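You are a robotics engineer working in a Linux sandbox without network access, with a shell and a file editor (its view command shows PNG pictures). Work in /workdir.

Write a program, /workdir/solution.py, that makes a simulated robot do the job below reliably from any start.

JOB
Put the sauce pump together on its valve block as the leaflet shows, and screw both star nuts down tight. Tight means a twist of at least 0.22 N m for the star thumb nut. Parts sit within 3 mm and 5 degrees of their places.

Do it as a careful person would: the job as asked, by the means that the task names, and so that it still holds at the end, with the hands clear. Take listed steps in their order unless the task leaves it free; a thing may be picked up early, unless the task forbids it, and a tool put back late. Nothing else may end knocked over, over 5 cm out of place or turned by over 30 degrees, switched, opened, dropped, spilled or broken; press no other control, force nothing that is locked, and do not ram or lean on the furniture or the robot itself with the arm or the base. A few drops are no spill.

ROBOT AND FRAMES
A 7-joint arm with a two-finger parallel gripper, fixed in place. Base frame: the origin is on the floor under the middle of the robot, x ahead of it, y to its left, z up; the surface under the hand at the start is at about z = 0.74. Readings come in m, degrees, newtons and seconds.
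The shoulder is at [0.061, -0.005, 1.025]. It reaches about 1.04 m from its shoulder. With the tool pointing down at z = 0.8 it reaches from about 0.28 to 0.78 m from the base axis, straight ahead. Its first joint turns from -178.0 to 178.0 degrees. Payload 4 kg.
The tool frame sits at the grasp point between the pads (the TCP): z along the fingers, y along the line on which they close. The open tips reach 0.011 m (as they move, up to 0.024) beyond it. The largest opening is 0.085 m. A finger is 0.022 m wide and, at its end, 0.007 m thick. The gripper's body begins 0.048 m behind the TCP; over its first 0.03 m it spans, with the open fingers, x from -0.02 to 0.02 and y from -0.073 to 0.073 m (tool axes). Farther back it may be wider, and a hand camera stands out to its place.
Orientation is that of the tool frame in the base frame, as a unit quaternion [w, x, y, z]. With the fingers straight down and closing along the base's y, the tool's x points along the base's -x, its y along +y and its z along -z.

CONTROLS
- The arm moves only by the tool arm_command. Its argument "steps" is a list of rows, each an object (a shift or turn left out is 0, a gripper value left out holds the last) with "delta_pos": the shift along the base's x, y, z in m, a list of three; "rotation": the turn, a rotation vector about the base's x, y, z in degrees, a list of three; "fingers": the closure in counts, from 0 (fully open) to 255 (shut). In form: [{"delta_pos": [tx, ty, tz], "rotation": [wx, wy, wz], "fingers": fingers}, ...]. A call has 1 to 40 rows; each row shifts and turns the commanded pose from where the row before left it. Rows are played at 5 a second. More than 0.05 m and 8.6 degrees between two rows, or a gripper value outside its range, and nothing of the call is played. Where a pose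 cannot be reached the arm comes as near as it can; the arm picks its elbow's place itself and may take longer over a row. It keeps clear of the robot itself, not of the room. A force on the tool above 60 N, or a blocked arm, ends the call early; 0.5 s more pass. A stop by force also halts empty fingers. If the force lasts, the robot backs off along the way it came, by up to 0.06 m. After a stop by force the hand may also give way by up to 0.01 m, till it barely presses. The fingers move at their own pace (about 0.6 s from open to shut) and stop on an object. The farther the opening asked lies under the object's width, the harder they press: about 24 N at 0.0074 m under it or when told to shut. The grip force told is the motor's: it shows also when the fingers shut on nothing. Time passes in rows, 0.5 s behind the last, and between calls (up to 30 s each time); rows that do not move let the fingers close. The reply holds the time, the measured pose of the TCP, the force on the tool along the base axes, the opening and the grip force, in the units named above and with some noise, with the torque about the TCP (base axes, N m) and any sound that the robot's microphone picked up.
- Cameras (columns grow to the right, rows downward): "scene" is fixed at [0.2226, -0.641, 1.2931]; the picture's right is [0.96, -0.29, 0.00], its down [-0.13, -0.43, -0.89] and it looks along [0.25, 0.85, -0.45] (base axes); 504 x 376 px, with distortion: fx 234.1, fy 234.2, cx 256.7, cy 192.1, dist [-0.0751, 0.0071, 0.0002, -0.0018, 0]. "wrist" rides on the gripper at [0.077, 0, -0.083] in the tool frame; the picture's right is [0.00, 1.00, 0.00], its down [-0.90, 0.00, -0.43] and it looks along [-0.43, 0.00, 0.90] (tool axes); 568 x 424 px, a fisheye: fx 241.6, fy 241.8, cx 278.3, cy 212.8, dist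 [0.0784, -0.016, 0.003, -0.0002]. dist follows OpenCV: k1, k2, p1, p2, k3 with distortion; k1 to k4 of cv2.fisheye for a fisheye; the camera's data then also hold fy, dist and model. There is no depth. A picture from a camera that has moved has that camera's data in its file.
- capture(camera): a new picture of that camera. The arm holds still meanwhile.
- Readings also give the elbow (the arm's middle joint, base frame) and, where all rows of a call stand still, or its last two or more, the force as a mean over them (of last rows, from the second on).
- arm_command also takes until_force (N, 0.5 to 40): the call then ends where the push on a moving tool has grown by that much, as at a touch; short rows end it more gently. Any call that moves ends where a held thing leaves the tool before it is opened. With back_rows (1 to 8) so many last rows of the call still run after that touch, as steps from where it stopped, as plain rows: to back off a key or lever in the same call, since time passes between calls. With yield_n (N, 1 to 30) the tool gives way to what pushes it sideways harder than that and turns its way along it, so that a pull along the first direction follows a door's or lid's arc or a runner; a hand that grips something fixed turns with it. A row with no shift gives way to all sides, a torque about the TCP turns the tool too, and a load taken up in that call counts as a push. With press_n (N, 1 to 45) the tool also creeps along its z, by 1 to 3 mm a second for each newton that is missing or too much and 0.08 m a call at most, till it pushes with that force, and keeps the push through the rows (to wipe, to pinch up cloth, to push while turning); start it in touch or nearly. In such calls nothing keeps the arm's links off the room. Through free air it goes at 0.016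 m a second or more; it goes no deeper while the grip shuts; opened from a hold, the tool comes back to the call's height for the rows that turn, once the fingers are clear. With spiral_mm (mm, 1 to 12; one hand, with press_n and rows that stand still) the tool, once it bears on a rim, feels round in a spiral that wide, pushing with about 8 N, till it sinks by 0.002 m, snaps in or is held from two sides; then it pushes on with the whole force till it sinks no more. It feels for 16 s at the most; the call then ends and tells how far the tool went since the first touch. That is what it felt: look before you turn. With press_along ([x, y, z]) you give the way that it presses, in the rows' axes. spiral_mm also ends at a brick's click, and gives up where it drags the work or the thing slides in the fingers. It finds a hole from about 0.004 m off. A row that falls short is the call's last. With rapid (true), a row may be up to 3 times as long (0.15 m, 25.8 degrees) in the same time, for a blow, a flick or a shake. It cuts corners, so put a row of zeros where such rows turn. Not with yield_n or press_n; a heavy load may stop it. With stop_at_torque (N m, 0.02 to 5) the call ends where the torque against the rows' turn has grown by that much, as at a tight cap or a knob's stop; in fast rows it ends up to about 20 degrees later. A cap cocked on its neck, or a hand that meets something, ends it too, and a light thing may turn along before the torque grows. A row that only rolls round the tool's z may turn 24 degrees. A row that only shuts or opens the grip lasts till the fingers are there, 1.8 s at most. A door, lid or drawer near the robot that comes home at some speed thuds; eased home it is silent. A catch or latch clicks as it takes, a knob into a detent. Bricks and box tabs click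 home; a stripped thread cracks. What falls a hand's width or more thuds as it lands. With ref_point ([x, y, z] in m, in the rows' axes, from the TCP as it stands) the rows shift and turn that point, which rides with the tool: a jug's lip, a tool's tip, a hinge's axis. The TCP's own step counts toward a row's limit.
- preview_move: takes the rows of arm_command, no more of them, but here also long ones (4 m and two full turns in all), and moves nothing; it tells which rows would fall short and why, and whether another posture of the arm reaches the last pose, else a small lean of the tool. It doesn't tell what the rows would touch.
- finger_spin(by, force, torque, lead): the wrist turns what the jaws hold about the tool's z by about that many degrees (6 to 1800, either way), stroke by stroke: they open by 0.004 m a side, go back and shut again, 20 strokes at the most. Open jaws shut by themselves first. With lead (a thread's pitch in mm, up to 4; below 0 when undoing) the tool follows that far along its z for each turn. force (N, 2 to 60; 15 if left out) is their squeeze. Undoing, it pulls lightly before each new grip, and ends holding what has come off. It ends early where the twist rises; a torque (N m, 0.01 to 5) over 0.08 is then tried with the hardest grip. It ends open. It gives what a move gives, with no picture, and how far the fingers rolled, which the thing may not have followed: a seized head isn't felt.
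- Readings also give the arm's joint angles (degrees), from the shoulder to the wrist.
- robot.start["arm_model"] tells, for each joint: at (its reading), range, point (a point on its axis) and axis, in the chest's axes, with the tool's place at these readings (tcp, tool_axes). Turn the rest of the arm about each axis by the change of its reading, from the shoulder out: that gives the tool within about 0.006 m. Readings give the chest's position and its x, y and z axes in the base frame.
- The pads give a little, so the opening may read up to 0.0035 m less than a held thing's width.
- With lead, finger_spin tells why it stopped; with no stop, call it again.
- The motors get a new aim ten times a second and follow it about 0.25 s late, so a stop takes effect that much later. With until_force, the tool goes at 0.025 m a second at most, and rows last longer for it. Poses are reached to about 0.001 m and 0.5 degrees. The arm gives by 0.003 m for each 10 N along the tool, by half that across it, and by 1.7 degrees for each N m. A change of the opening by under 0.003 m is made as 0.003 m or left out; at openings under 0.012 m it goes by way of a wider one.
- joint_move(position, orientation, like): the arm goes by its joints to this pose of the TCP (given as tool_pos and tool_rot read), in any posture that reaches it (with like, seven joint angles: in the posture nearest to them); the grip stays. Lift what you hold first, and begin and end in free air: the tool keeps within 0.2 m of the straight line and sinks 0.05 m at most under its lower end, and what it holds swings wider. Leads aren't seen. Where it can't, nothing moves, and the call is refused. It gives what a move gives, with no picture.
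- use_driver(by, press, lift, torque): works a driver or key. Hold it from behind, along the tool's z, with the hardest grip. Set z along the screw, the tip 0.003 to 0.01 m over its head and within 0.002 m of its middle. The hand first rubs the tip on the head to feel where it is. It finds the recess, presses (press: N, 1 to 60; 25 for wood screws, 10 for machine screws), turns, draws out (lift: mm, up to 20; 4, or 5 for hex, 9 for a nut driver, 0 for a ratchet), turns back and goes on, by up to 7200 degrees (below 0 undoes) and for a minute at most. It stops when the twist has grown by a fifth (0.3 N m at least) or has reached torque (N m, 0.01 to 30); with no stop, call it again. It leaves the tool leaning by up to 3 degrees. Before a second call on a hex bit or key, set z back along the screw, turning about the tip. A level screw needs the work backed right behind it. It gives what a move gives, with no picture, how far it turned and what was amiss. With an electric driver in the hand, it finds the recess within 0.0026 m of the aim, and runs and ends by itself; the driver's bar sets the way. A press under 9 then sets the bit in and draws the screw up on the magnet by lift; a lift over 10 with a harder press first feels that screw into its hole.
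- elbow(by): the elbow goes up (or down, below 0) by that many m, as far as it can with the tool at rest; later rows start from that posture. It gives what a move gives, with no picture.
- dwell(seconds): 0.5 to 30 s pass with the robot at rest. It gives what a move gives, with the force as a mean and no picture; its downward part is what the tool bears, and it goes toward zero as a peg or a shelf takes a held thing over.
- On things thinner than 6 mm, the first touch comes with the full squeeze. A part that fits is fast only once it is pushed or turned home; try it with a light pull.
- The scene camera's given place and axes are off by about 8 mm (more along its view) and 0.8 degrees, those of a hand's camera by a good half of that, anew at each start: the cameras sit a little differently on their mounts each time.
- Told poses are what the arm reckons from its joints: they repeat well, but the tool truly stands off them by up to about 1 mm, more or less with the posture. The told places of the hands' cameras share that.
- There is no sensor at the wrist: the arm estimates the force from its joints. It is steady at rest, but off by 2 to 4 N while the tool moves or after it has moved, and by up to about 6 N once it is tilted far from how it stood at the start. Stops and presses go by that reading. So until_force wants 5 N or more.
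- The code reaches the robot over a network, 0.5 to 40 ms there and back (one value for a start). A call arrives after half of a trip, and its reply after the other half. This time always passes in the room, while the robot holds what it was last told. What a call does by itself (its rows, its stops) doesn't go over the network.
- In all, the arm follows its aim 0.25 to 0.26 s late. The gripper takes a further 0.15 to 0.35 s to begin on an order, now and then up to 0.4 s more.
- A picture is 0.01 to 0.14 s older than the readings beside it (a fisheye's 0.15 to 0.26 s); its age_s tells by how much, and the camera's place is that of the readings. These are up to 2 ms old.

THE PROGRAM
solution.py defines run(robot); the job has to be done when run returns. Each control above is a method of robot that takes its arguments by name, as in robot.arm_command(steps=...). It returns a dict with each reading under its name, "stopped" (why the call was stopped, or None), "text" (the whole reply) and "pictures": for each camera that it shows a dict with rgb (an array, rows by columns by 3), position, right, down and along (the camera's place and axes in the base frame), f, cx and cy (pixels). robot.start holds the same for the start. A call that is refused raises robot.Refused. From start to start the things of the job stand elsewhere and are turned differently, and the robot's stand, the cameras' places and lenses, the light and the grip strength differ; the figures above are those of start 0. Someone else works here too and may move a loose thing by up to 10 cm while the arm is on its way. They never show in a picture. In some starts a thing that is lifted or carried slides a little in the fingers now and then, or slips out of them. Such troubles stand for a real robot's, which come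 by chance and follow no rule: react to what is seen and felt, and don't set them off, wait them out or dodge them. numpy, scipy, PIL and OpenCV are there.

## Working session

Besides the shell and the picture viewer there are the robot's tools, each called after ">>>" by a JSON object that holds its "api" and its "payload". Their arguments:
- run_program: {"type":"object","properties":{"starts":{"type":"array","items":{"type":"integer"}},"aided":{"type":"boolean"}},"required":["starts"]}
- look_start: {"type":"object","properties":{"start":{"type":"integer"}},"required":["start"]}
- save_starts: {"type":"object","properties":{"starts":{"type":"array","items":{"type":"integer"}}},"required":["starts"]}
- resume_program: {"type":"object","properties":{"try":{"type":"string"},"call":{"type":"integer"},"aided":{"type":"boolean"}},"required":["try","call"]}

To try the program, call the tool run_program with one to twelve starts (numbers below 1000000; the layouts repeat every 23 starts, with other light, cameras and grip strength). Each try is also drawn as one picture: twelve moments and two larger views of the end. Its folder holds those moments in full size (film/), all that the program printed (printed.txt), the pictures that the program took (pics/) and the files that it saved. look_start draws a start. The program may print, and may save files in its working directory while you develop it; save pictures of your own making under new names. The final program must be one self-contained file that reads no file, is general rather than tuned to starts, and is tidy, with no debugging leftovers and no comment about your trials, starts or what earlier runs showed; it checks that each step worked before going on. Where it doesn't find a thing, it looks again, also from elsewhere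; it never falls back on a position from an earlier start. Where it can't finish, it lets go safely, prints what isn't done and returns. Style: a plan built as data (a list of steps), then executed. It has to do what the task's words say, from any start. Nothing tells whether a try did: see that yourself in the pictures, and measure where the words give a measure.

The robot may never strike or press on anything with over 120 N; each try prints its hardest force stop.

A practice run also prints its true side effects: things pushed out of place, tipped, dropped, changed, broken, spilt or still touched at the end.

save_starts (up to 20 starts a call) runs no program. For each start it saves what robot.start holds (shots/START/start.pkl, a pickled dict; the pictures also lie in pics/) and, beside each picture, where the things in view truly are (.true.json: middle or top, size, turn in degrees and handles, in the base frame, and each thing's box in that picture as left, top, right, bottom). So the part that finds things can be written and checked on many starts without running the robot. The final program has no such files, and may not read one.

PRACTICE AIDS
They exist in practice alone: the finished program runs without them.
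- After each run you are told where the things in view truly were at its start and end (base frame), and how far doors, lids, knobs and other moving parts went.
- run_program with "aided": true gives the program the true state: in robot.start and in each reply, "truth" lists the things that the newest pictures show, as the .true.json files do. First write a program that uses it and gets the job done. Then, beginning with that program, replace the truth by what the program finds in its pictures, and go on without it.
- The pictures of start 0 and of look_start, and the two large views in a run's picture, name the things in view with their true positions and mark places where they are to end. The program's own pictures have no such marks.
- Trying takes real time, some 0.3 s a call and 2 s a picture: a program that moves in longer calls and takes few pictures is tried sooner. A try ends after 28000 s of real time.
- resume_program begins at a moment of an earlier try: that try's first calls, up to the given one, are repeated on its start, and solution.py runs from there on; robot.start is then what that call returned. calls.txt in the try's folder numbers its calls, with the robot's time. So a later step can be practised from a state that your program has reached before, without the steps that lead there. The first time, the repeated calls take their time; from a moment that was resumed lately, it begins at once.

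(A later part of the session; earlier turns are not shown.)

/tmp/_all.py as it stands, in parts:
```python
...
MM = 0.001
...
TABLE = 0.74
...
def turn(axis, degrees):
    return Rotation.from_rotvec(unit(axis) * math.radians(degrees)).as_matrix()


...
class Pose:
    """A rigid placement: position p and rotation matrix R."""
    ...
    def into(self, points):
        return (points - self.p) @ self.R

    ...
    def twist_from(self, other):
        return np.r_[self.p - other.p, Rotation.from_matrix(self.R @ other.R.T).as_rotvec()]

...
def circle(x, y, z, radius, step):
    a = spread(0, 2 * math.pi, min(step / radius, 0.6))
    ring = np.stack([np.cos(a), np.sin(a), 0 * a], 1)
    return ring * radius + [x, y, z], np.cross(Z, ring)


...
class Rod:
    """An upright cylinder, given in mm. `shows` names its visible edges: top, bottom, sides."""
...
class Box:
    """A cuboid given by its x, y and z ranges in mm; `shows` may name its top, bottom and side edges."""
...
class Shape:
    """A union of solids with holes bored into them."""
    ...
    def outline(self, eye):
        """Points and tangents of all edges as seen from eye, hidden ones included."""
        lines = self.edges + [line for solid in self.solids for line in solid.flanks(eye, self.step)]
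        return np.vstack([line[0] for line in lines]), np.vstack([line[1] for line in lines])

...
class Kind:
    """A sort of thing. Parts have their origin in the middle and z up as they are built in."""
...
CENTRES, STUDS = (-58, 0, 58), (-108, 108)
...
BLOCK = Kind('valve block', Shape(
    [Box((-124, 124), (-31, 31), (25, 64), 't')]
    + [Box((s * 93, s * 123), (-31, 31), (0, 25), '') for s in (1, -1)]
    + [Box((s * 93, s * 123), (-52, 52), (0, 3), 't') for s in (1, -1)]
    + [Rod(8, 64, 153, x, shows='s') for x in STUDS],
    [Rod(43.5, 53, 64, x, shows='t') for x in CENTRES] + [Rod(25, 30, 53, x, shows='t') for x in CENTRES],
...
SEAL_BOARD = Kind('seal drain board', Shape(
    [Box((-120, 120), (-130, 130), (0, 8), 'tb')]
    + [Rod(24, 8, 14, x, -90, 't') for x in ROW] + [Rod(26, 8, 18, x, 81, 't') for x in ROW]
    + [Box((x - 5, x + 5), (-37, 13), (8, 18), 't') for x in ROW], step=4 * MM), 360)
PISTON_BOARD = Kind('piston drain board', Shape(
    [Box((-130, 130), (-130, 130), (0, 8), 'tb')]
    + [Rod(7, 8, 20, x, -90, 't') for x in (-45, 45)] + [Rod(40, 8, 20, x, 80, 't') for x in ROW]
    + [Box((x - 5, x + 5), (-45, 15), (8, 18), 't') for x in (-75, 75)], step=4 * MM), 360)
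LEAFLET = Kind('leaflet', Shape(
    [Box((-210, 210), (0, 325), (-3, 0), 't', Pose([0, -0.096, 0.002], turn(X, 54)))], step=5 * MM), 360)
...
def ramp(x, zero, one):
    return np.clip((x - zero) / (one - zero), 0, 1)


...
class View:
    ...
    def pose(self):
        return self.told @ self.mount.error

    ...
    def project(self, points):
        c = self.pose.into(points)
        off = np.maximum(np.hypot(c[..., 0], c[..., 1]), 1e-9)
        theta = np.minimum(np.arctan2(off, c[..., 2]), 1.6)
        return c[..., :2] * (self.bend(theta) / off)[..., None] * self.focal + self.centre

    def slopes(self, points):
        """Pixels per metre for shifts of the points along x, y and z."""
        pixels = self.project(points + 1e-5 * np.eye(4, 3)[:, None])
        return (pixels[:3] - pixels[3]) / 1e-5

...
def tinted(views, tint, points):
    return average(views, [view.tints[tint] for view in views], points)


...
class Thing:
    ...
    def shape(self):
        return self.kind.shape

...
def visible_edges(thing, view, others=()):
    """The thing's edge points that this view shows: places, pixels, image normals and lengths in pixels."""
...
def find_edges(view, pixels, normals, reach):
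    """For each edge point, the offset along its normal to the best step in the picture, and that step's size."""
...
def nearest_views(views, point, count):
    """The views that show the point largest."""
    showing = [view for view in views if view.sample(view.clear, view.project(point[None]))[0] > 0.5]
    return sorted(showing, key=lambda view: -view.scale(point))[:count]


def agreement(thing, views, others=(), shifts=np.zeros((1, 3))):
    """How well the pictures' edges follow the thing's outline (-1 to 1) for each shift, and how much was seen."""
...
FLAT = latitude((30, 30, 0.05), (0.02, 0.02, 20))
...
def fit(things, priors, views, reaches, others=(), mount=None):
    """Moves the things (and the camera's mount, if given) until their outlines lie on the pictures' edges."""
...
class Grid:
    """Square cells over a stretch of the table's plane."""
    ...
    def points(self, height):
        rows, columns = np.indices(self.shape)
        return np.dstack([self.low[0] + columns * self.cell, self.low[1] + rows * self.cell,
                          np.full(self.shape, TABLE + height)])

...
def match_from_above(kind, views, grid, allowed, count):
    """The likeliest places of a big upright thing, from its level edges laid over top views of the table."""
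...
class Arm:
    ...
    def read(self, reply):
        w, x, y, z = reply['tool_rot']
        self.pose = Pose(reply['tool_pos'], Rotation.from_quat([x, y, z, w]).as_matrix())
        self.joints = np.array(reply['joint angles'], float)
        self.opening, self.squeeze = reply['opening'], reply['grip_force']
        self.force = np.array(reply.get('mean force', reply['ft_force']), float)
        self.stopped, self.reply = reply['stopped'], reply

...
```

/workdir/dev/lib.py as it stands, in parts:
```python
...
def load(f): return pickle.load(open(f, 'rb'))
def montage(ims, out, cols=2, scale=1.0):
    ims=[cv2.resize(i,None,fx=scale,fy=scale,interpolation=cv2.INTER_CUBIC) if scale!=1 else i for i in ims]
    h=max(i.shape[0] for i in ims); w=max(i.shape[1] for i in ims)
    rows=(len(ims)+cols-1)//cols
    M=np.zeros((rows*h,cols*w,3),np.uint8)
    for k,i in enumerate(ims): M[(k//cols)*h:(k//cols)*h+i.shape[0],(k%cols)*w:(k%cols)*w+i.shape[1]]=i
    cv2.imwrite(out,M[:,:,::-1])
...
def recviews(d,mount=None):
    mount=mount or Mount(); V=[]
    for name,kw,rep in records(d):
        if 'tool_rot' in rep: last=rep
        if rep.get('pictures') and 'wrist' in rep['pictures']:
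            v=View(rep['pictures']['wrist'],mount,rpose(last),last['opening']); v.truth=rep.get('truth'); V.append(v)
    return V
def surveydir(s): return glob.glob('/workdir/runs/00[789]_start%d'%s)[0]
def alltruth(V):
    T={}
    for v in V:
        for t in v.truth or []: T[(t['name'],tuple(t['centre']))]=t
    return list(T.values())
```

```bash
cd /workdir && cat > /tmp/a.py <<'EOF'
exec(open('/workdir/dev/lib.py').read())
def table(views):
    grid=Grid((-0.5,-1.2),(1.3,1.2),0.01)
    g=(tinted(views,'green',grid.points(0))>0.5).astype(np.uint8)
    g=cv2.morphologyEx(g,cv2.MORPH_OPEN,np.ones((3,3)))
    pts=grid.points(0)[g>0][:,:2].astype(np.float32)
    return cv2.minAreaRect(pts),pts
out={}
for s in range(23,46):
    t0=time.time()
    V=recviews(surveydir(s)); m=V[0].mount; T=alltruth(V)
    rect,pts=table(V); box=cv2.boxPoints(rect)
    grid=Grid(box.min(0)-0.03,box.max(0)+0.03,0.004)
    F=[match_from_above(k,V,grid,1,3)[0] for k in (BLOCK,PISTON_BOARD,SEAL_BOARD)]; sc=[round(float(f.score),2) for f in F]
    fit(F[1:],[FLAT]*2,V,(16,16,12,9,6,4),F,mount=m); a0=[round(float(agreement(f,V,F)[0][0]),2) for f in F]
    F=[match_from_above(k,V,grid,1,3)[0] for k in (BLOCK,PISTON_BOARD,SEAL_BOARD)]
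    fit(F,[FLAT]*3,V,(6,4,3,2,2),F,mount=m)
    print(s,sc,a0,[round(float(agreement(f,V,F)[0][0]),2) for f in F],F[0].pose.p[:2],(m.error.twist_from(Pose())*[1000,1000,1000,57.3,57.3,57.3]).round(1),'%.1fs'%(time.time()-t0))
    out[s]=(m.error.p,m.error.R,[(f.pose.p,f.pose.R) for f in F])
pickle.dump(out,open('/tmp/fix.pkl','wb'))
EOF
python3 /tmp/a.py
```

```text
23 [0.43, 0.49, 0.43] [0.71, 0.68, 0.67] [0.73, 0.68, 0.67] [0.6442 0.1203] [-0.   1.8  4.5 -0.3 -0.   0.3] 3.5s
24 [0.56, 0.55, 0.51] [0.66, 0.69, 0.71] [0.79, 0.69, 0.72] [0.513  0.3294] [ 2.   3.8 -0.6  0.3 -0.1  0.2] 6.1s
25 [0.41, 0.45, 0.42] [0.7, 0.74, 0.71] [0.78, 0.74, 0.7] [0.5943 0.1192] [-0.3  3.3 -5.8 -0.   0.  -0.5] 3.7s
26 [0.53, 0.52, 0.51] [0.76, 0.69, 0.71] [0.78, 0.69, 0.71] [0.4956 0.2211] [ 1.4  4.2  1.   0.2 -0.1  0. ] 4.7s
27 [0.33, 0.46, 0.41] [0.27, 0.73, 0.67] [0.77, 0.73, 0.67] [0.5939 0.1194] [ 0.2  4.3  3.5 -0.   0.9 -0. ] 4.0s
28 [0.48, 0.46, 0.44] [0.69, 0.62, 0.71] [0.79, 0.62, 0.71] [0.5942 0.0707] [ 3.6  1.  -8.2  0.1 -0.3 -0. ] 4.3s
29 [0.39, 0.43, 0.44] [0.61, 0.69, 0.72] [0.74, 0.69, 0.72] [0.6451 0.1202] [-1.8 -0.6 -1.6 -0.1 -0.4  0.7] 4.0s
30 [0.5, 0.59, 0.45] [0.73, 0.72, 0.68] [0.76, 0.72, 0.68] [ 0.2191 -0.4953] [ 2.8  4.2 -2.4 -0.1 -0.   0.3] 4.3s
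31 [0.43, 0.5, 0.44] [0.59, 0.69, 0.74] [0.79, 0.69, 0.74] [0.5449 0.169 ] [ 2.7  5.4  4.7 -0.  -0.4  0.3] 4.4s
32 [0.55, 0.56, 0.53] [0.71, 0.69, 0.73] [0.79, 0.69, 0.73] [0.5127 0.3292] [ 2.3  2.3 -0.7  0.4 -0.1 -0.2] 6.5s
33 [0.51, 0.52, 0.44] [0.72, 0.65, 0.73] [0.77, 0.65, 0.72] [0.6433 0.0692] [ 1.2  1.9 -1.8 -0.2 -0.1 -0.2] 4.0s
34 [0.54, 0.55, 0.49] [0.75, 0.7, 0.69] [0.77, 0.7, 0.69] [0.5955 0.1207] [ 3.5  4.9 -2.4  0.4 -0.2  0.1] 3.9s
35 [0.53, 0.66, 0.53] [0.7, 0.78, 0.73] [0.76, 0.78, 0.72] [0.5437 0.0712] [ 0.4  1.5 -0.3  0.2  0.3 -0. ] 4.9s
36 [0.28, 0.39, 0.33] [0.24, 0.67, 0.55] [0.8, 0.66, 0.72] [0.5131 0.3295] [  2.4   2.6 -13.7  -0.4  -0.5  -0. ] 6.1s
37 [0.51, 0.56, 0.5] [0.77, 0.75, 0.73] [0.8, 0.75, 0.73] [0.5127 0.3289] [ 2.5  1.5 -6.   0.1 -0.3  0.1] 6.1s
38 [0.49, 0.48, 0.43] [0.75, 0.7, 0.72] [0.76, 0.7, 0.71] [ 0.6462 -0.0807] [ 5.7  2.9 -4.2 -0.4 -0.4  0.1] 3.7s
39 [0.49, 0.49, 0.41] [0.75, 0.71, 0.68] [0.8, 0.71, 0.68] [0.4944 0.2207] [ 3.   1.   1.4 -0.4 -0.7 -0.3] 4.5s
40 [0.32, 0.33, 0.37] [0.29, 0.68, 0.71] [0.77, 0.68, 0.71] [0.595 0.12 ] [  0.    2.2 -11.8  -0.1  -0.3   0. ] 3.8s
41 [0.35, 0.41, 0.43] [0.56, 0.69, 0.72] [0.79, 0.69, 0.72] [0.5443 0.0711] [ 3.5 -4.4 -4.   0.   0.2  0.4] 4.5s
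42 [0.53, 0.56, 0.49] [0.71, 0.69, 0.69] [0.75, 0.69, 0.69] [0.4927 0.2186] [-4.9  1.   2.  -0.1  0.2  0.5] 4.7s
43 [0.48, 0.58, 0.43] [0.74, 0.77, 0.7] [0.76, 0.76, 0.69] [0.5951 0.1699] [-2.7  2.3 -0.3  0.1  0.1 -0.1] 3.4s
44 [0.38, 0.45, 0.4] [0.44, 0.69, 0.71] [0.77, 0.69, 0.71] [ 0.594 -0.03 ] [-2.2  4.4 -0.5 -0.1 -0.2  0.1] 3.9s
45 [0.41, 0.47, 0.45] [0.35, 0.75, 0.66] [0.76, 0.75, 0.67] [0.5941 0.2711] [ 2.5 -2.4 -0.4  0.6 -0.3  0.2] 3.3s
```

```bash
cd /workdir && cat >> dev/lib.py <<'EOF'
def draw(v,things,scale=2,crop=None,color=(255,0,255)):
    im=cv2.resize(v.rgb,None,fx=scale,fy=scale,interpolation=cv2.INTER_CUBIC)
    for t in things:
        for p in visible_edges(t,v,things)[1]: cv2.circle(im,tuple(np.round(((p+.5)*scale-.5)*8).astype(int)),6,color,-1,cv2.LINE_AA,3)
    if crop is not None:
        c=v.project(np.array(crop[0],float)); r=crop[1]
        x,y=[int(np.clip(c[k]-r[k],0,v.size[k]-2*r[k])*scale) for k in (0,1)]
        im=im[y:y+int(2*r[1]*scale),x:x+int(2*r[0]*scale)]
    return im
EOF
cat > /tmp/shapefit.py <<'EOF'
exec(open('/workdir/dev/lib.py').read())
fix=load('/tmp/fix.pkl')
def seal(w,d,h,cd,ch,cy,pd,ph,py,b0,b1,bw,bh,row):
    R=(-row,0,row)
    return Shape([Box((-w,w),(-d,d),(0,h),'tb')]+[Rod(cd,8,ch,x,cy,'t') for x in R]+[Rod(pd,8,ph,x,py,'t') for x in R]+[Box((x-bw,x+bw),(b0,b1),(8,bh),'t') for x in R],step=4*MM)
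def pist(w,d,h,pd,ph,px,py,cd,ch,cy,row,b0,b1,bw,bh,bx):
    return Shape([Box((-w,w),(-d,d),(0,h),'tb')]+[Rod(pd,8,ph,x,py,'t') for x in (-px,px)]+[Rod(cd,8,ch,x,cy,'t') for x in (-row,0,row)]+[Box((x-bw,x+bw),(b0,b1),(8,bh),'t') for x in (-bx,bx)],step=4*MM)
def block(l,w,h,rim,dep,inner,f0,f1,fw,fh,sx,sd):
    return Shape([Box((-l,l),(-w,w),(25,h),'t')]+[Box((s*93,s*123),(-31,31),(0,25),'') for s in (1,-1)]+[Box((s*f0,s*f1),(-fw,fw),(0,fh),'t') for s in (1,-1)]+[Rod(sd,64,153,x,shows='s') for x in (-sx,sx)],[Rod(rim,dep,h,x,shows='t') for x in CENTRES]+[Rod(inner,30,dep,x,shows='t') for x in CENTRES],step=3*MM)
B=[(block,dict(l=124,w=31,h=64,rim=43.5,dep=53,inner=25,f0=93,f1=123,fw=52,fh=3,sx=108,sd=8)),
   (pist,dict(w=130,d=130,h=8,pd=7,ph=20,px=45,py=-90,cd=40,ch=20,cy=80,row=75,b0=-45,b1=15,bw=5,bh=18,bx=75)),
   (seal,dict(w=120,d=130,h=8,cd=24,ch=14,cy=-90,pd=26,ph=18,py=81,b0=-37,b1=13,bw=5,bh=18,row=75))]
S=[]
for s in (24,26,31,32,35,37,39,43):
    V=recviews(surveydir(s))[1:]; V[0].mount.error=Pose(*fix[s][:2]); S.append((V,[Pose(*p) for p in fix[s][2]]))
for it,reach in enumerate((4,3,3,2,2,2)):
    kinds=[Kind('k',f(**p)) for f,p in B]
    for V,P in S:
        F=[Thing(k,p) for k,p in zip(kinds,P)]; fit(F,[FLAT]*3,V,(3,2),F,mount=V[0].mount); P[:]=[f.pose for f in F]
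    for i,(f,p) in enumerate(B):
        alt=[f(**{**p,k:p[k]+1e-3}) for k in p]; H=np.eye(len(p))/4; b=np.zeros(len(p))
        for V,P in S:
            t=Thing(kinds[i],P[i])
            for v in V:
                if np.linalg.norm(v.pose.p-t.pose.p)>.5: continue
                eye=t.pose.into(v.pose.p); own=t.shape.outline(eye)[0]
                W,uv,N,ln=visible_edges(t,v)
                if len(W)<8: continue
                keep=np.abs(t.pose.out(own)[None]-W[:,None]).sum(2).argmin(1)
                off,st=find_edges(v,uv,N,reach*.7); w=ramp(st,0,10)**2/(1+(off/.7)**2)
                g=(v.slopes(W)*N).sum(2).T
                J=np.stack([(((a.outline(eye)[0][keep]-own[keep])@t.pose.R.T)*g).sum(1)/1e-3 if len(a.outline(eye)[0])==len(own) else 0*w for a in alt],1)
                H+=J.T@(J*w[:,None]); b+=J.T@(w*off)
        for k,x in zip(p,np.linalg.solve(H,b)): p[k]+=x*1.3
for f,p in B: print({k:round(float(x),1) for k,x in p.items()})
EOF
python3 /tmp/shapefit.py
cat > /tmp/a.py <<'EOF'
exec(open('/workdir/dev/lib.py').read())
fix=load('/tmp/fix.pkl'); ims=[]
for s in (39,):
    V=recviews(surveydir(s)); V[0].mount.error=Pose(*fix[s][:2]); F=[Thing(k,Pose(*p)) for k,p in zip((BLOCK,PISTON_BOARD,SEAL_BOARD),fix[s][2])]
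    F.append(Thing(LEAFLET,Pose([0.792, 0.182,TABLE],turn(Z,-89))))
    for f in F[1:3]:
        for v in nearest_views(V,f.pose.p,2): ims.append(draw(v,F,3,(f.pose.p,(130,110))))
    for v in nearest_views(V,F[3].pose.p+0.1*Z,2): ims.append(draw(v,F,1.5))
montage(ims,'view/a.png',cols=2)
EOF
python3 /tmp/a.py
```

```text
{'l': 124.1, 'w': 31.1, 'h': 63.8, 'rim': 43.3, 'dep': 53.2, 'inner': 24.8, 'f0': 93.3, 'f1': 122.7, 'fw': 51.5, 'fh': 4.2, 'sx': 107.9, 'sd': 7.1}
{'w': 129.6, 'd': 129.7, 'h': 7.9, 'pd': 4.7, 'ph': 15.9, 'px': 45.1, 'py': -92.0, 'cd': 35.2, 'ch': 16.9, 'cy': 80.2, 'row': 75.1, 'b0': -43.4, 'b1': 14.1, 'bw': 3.3, 'bh': 17.7, 'bx': 75.0}
{'w': 119.6, 'd': 129.6, 'h': 7.6, 'cd': 22.0, 'ch': 11.4, 'cy': -89.9, 'pd': 24.2, 'ph': 17.4, 'py': 79.9, 'b0': -37.5, 'b1': 13.6, 'bw': 4.9, 'bh': 18.2, 'row': 75.0}
```

View /workdir/view/a.png

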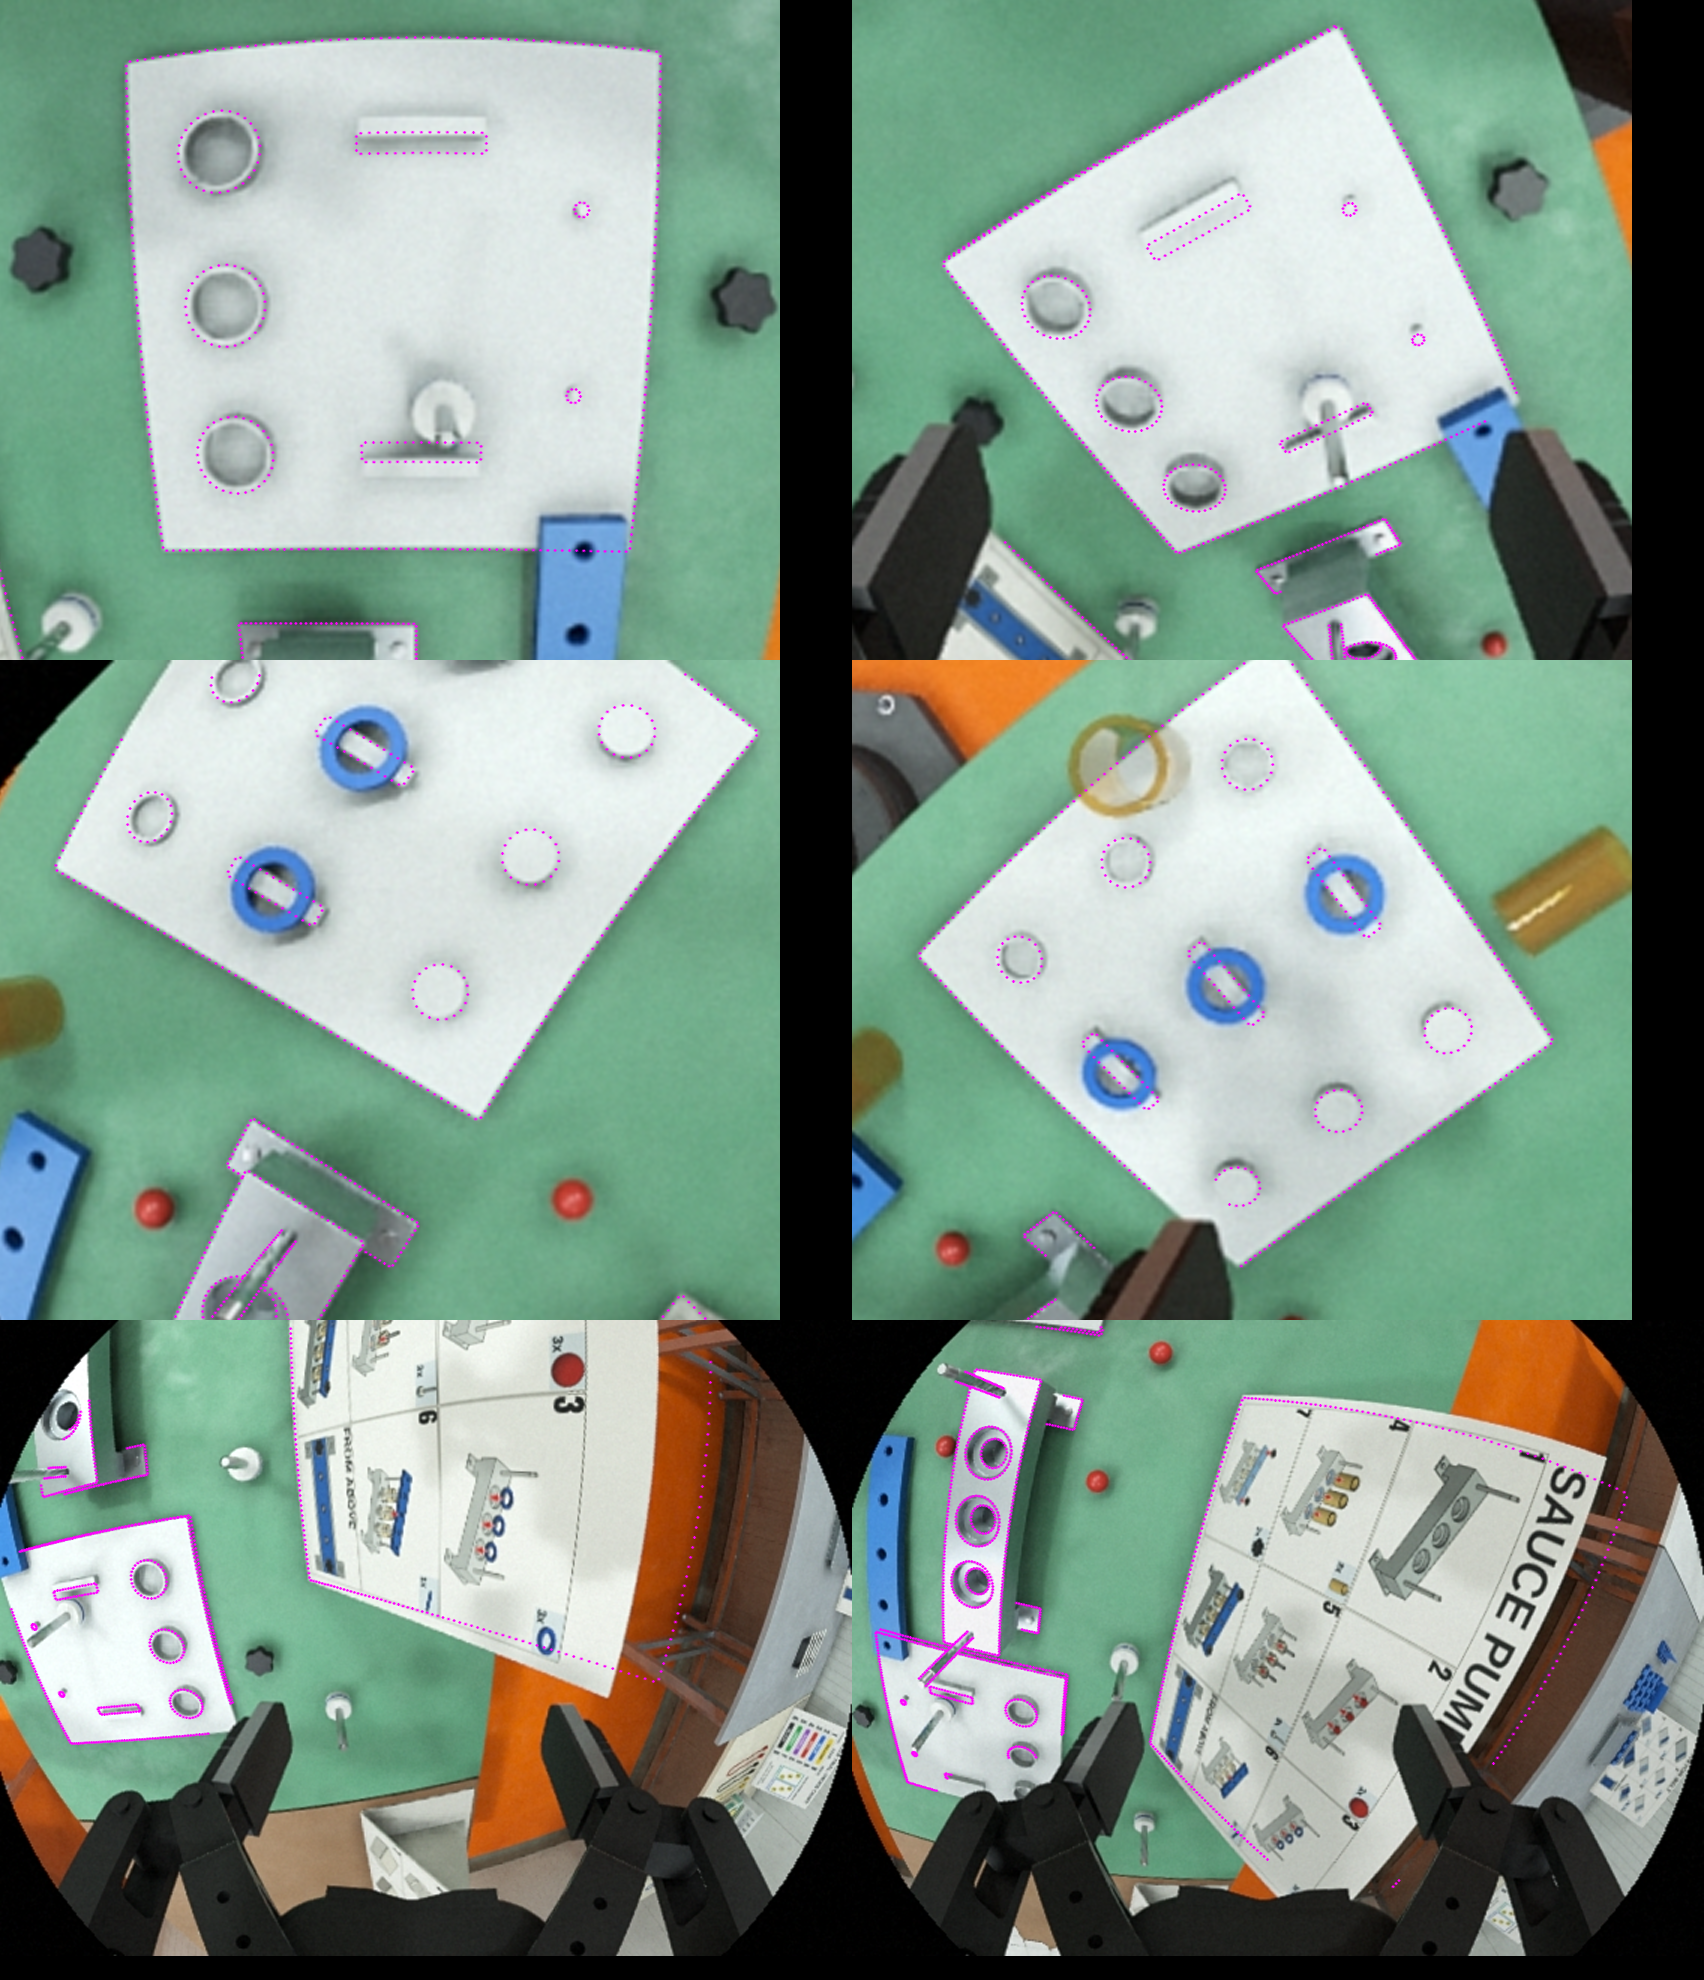

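```bash
cd /workdir && python3 - <<'EOF'
s=open('/tmp/shapefit.py').read()
s=s.replace("pd=7,ph=20,px=45,py=-90,cd=40,ch=20,cy=80,row=75,b0=-45,b1=15,bw=5,bh=18,bx=75","pd=6,ph=12,px=45,py=-90,cd=39,ch=20,cy=80,row=75,b0=-45,b1=15,bw=5,bh=18,bx=83")
s=s.replace("cd=24,ch=14","cd=24,ch=12")
s=s.replace("S=[]","""def leaf(w,L,a,y0,z0): return Shape([Box((-w, w), (0, L), (-3, 0), 't', Pose([0, y0*MM, z0*MM], turn(X, a)))], step=5 * MM)
B.append((leaf,dict(w=210,L=302,a=60,y0=-96,z0=2)))
S=[]""")
s=s.replace("for s in (24,26,31,32,35,37,39,43):","for s in (24,31,32,35,39,44):")
s=s.replace("S.append((V,[Pose(*p) for p in fix[s][2]]))","t=max([t for t in alltruth(V) if t['name']=='leaflet'],key=lambda t:t['centre'][1]); S.append((V,[Pose(*p) for p in fix[s][2]]+[Pose([*t['centre'][:2],TABLE],turn(Z,t['yaw']))]))")
s=s.replace("fit(F,[FLAT]*3,V,(3,2),F,mount=V[0].mount)","fit(F[:3],[FLAT]*3,V,(3,2),F,mount=V[0].mount)")
s=s.replace("enumerate((4,3,3,2,2,2))","enumerate((3,3,3,2,2,2,2,2))").replace("reach*.7)","reach*(3 if i==3 and it<4 else .7))").replace("(off/.7)","(off/(3 if i==3 and it<4 else .7))").replace("t.pose.p)>.5","t.pose.p)>.6")
open('/tmp/shapefit.py','w').write(s)
EOF
python3 /tmp/shapefit.py
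```

```text
{'l': 124.0, 'w': 31.0, 'h': 63.6, 'rim': 43.0, 'dep': 53.0, 'inner': 24.8, 'f0': 93.3, 'f1': 122.9, 'fw': 51.4, 'fh': 3.7, 'sx': 107.8, 'sd': 7.0}
{'w': 129.5, 'd': 129.5, 'h': 7.7, 'pd': 4.9, 'ph': 10.4, 'px': 44.8, 'py': -89.7, 'cd': 34.9, 'ch': 17.6, 'cy': 80.1, 'row': 75.0, 'b0': -44.1, 'b1': 14.3, 'bw': 4.6, 'bh': 17.6, 'bx': 82.9}
{'w': 119.6, 'd': 129.5, 'h': 7.5, 'cd': 22.0, 'ch': 11.7, 'cy': -89.8, 'pd': 24.2, 'ph': 17.4, 'py': 79.9, 'b0': -37.7, 'b1': 13.7, 'bw': 4.9, 'bh': 18.1, 'row': 75.0}
{'w': 210.3, 'L': 301.2, 'a': 59.8, 'y0': -97.0, 'z0': 5.6}
```

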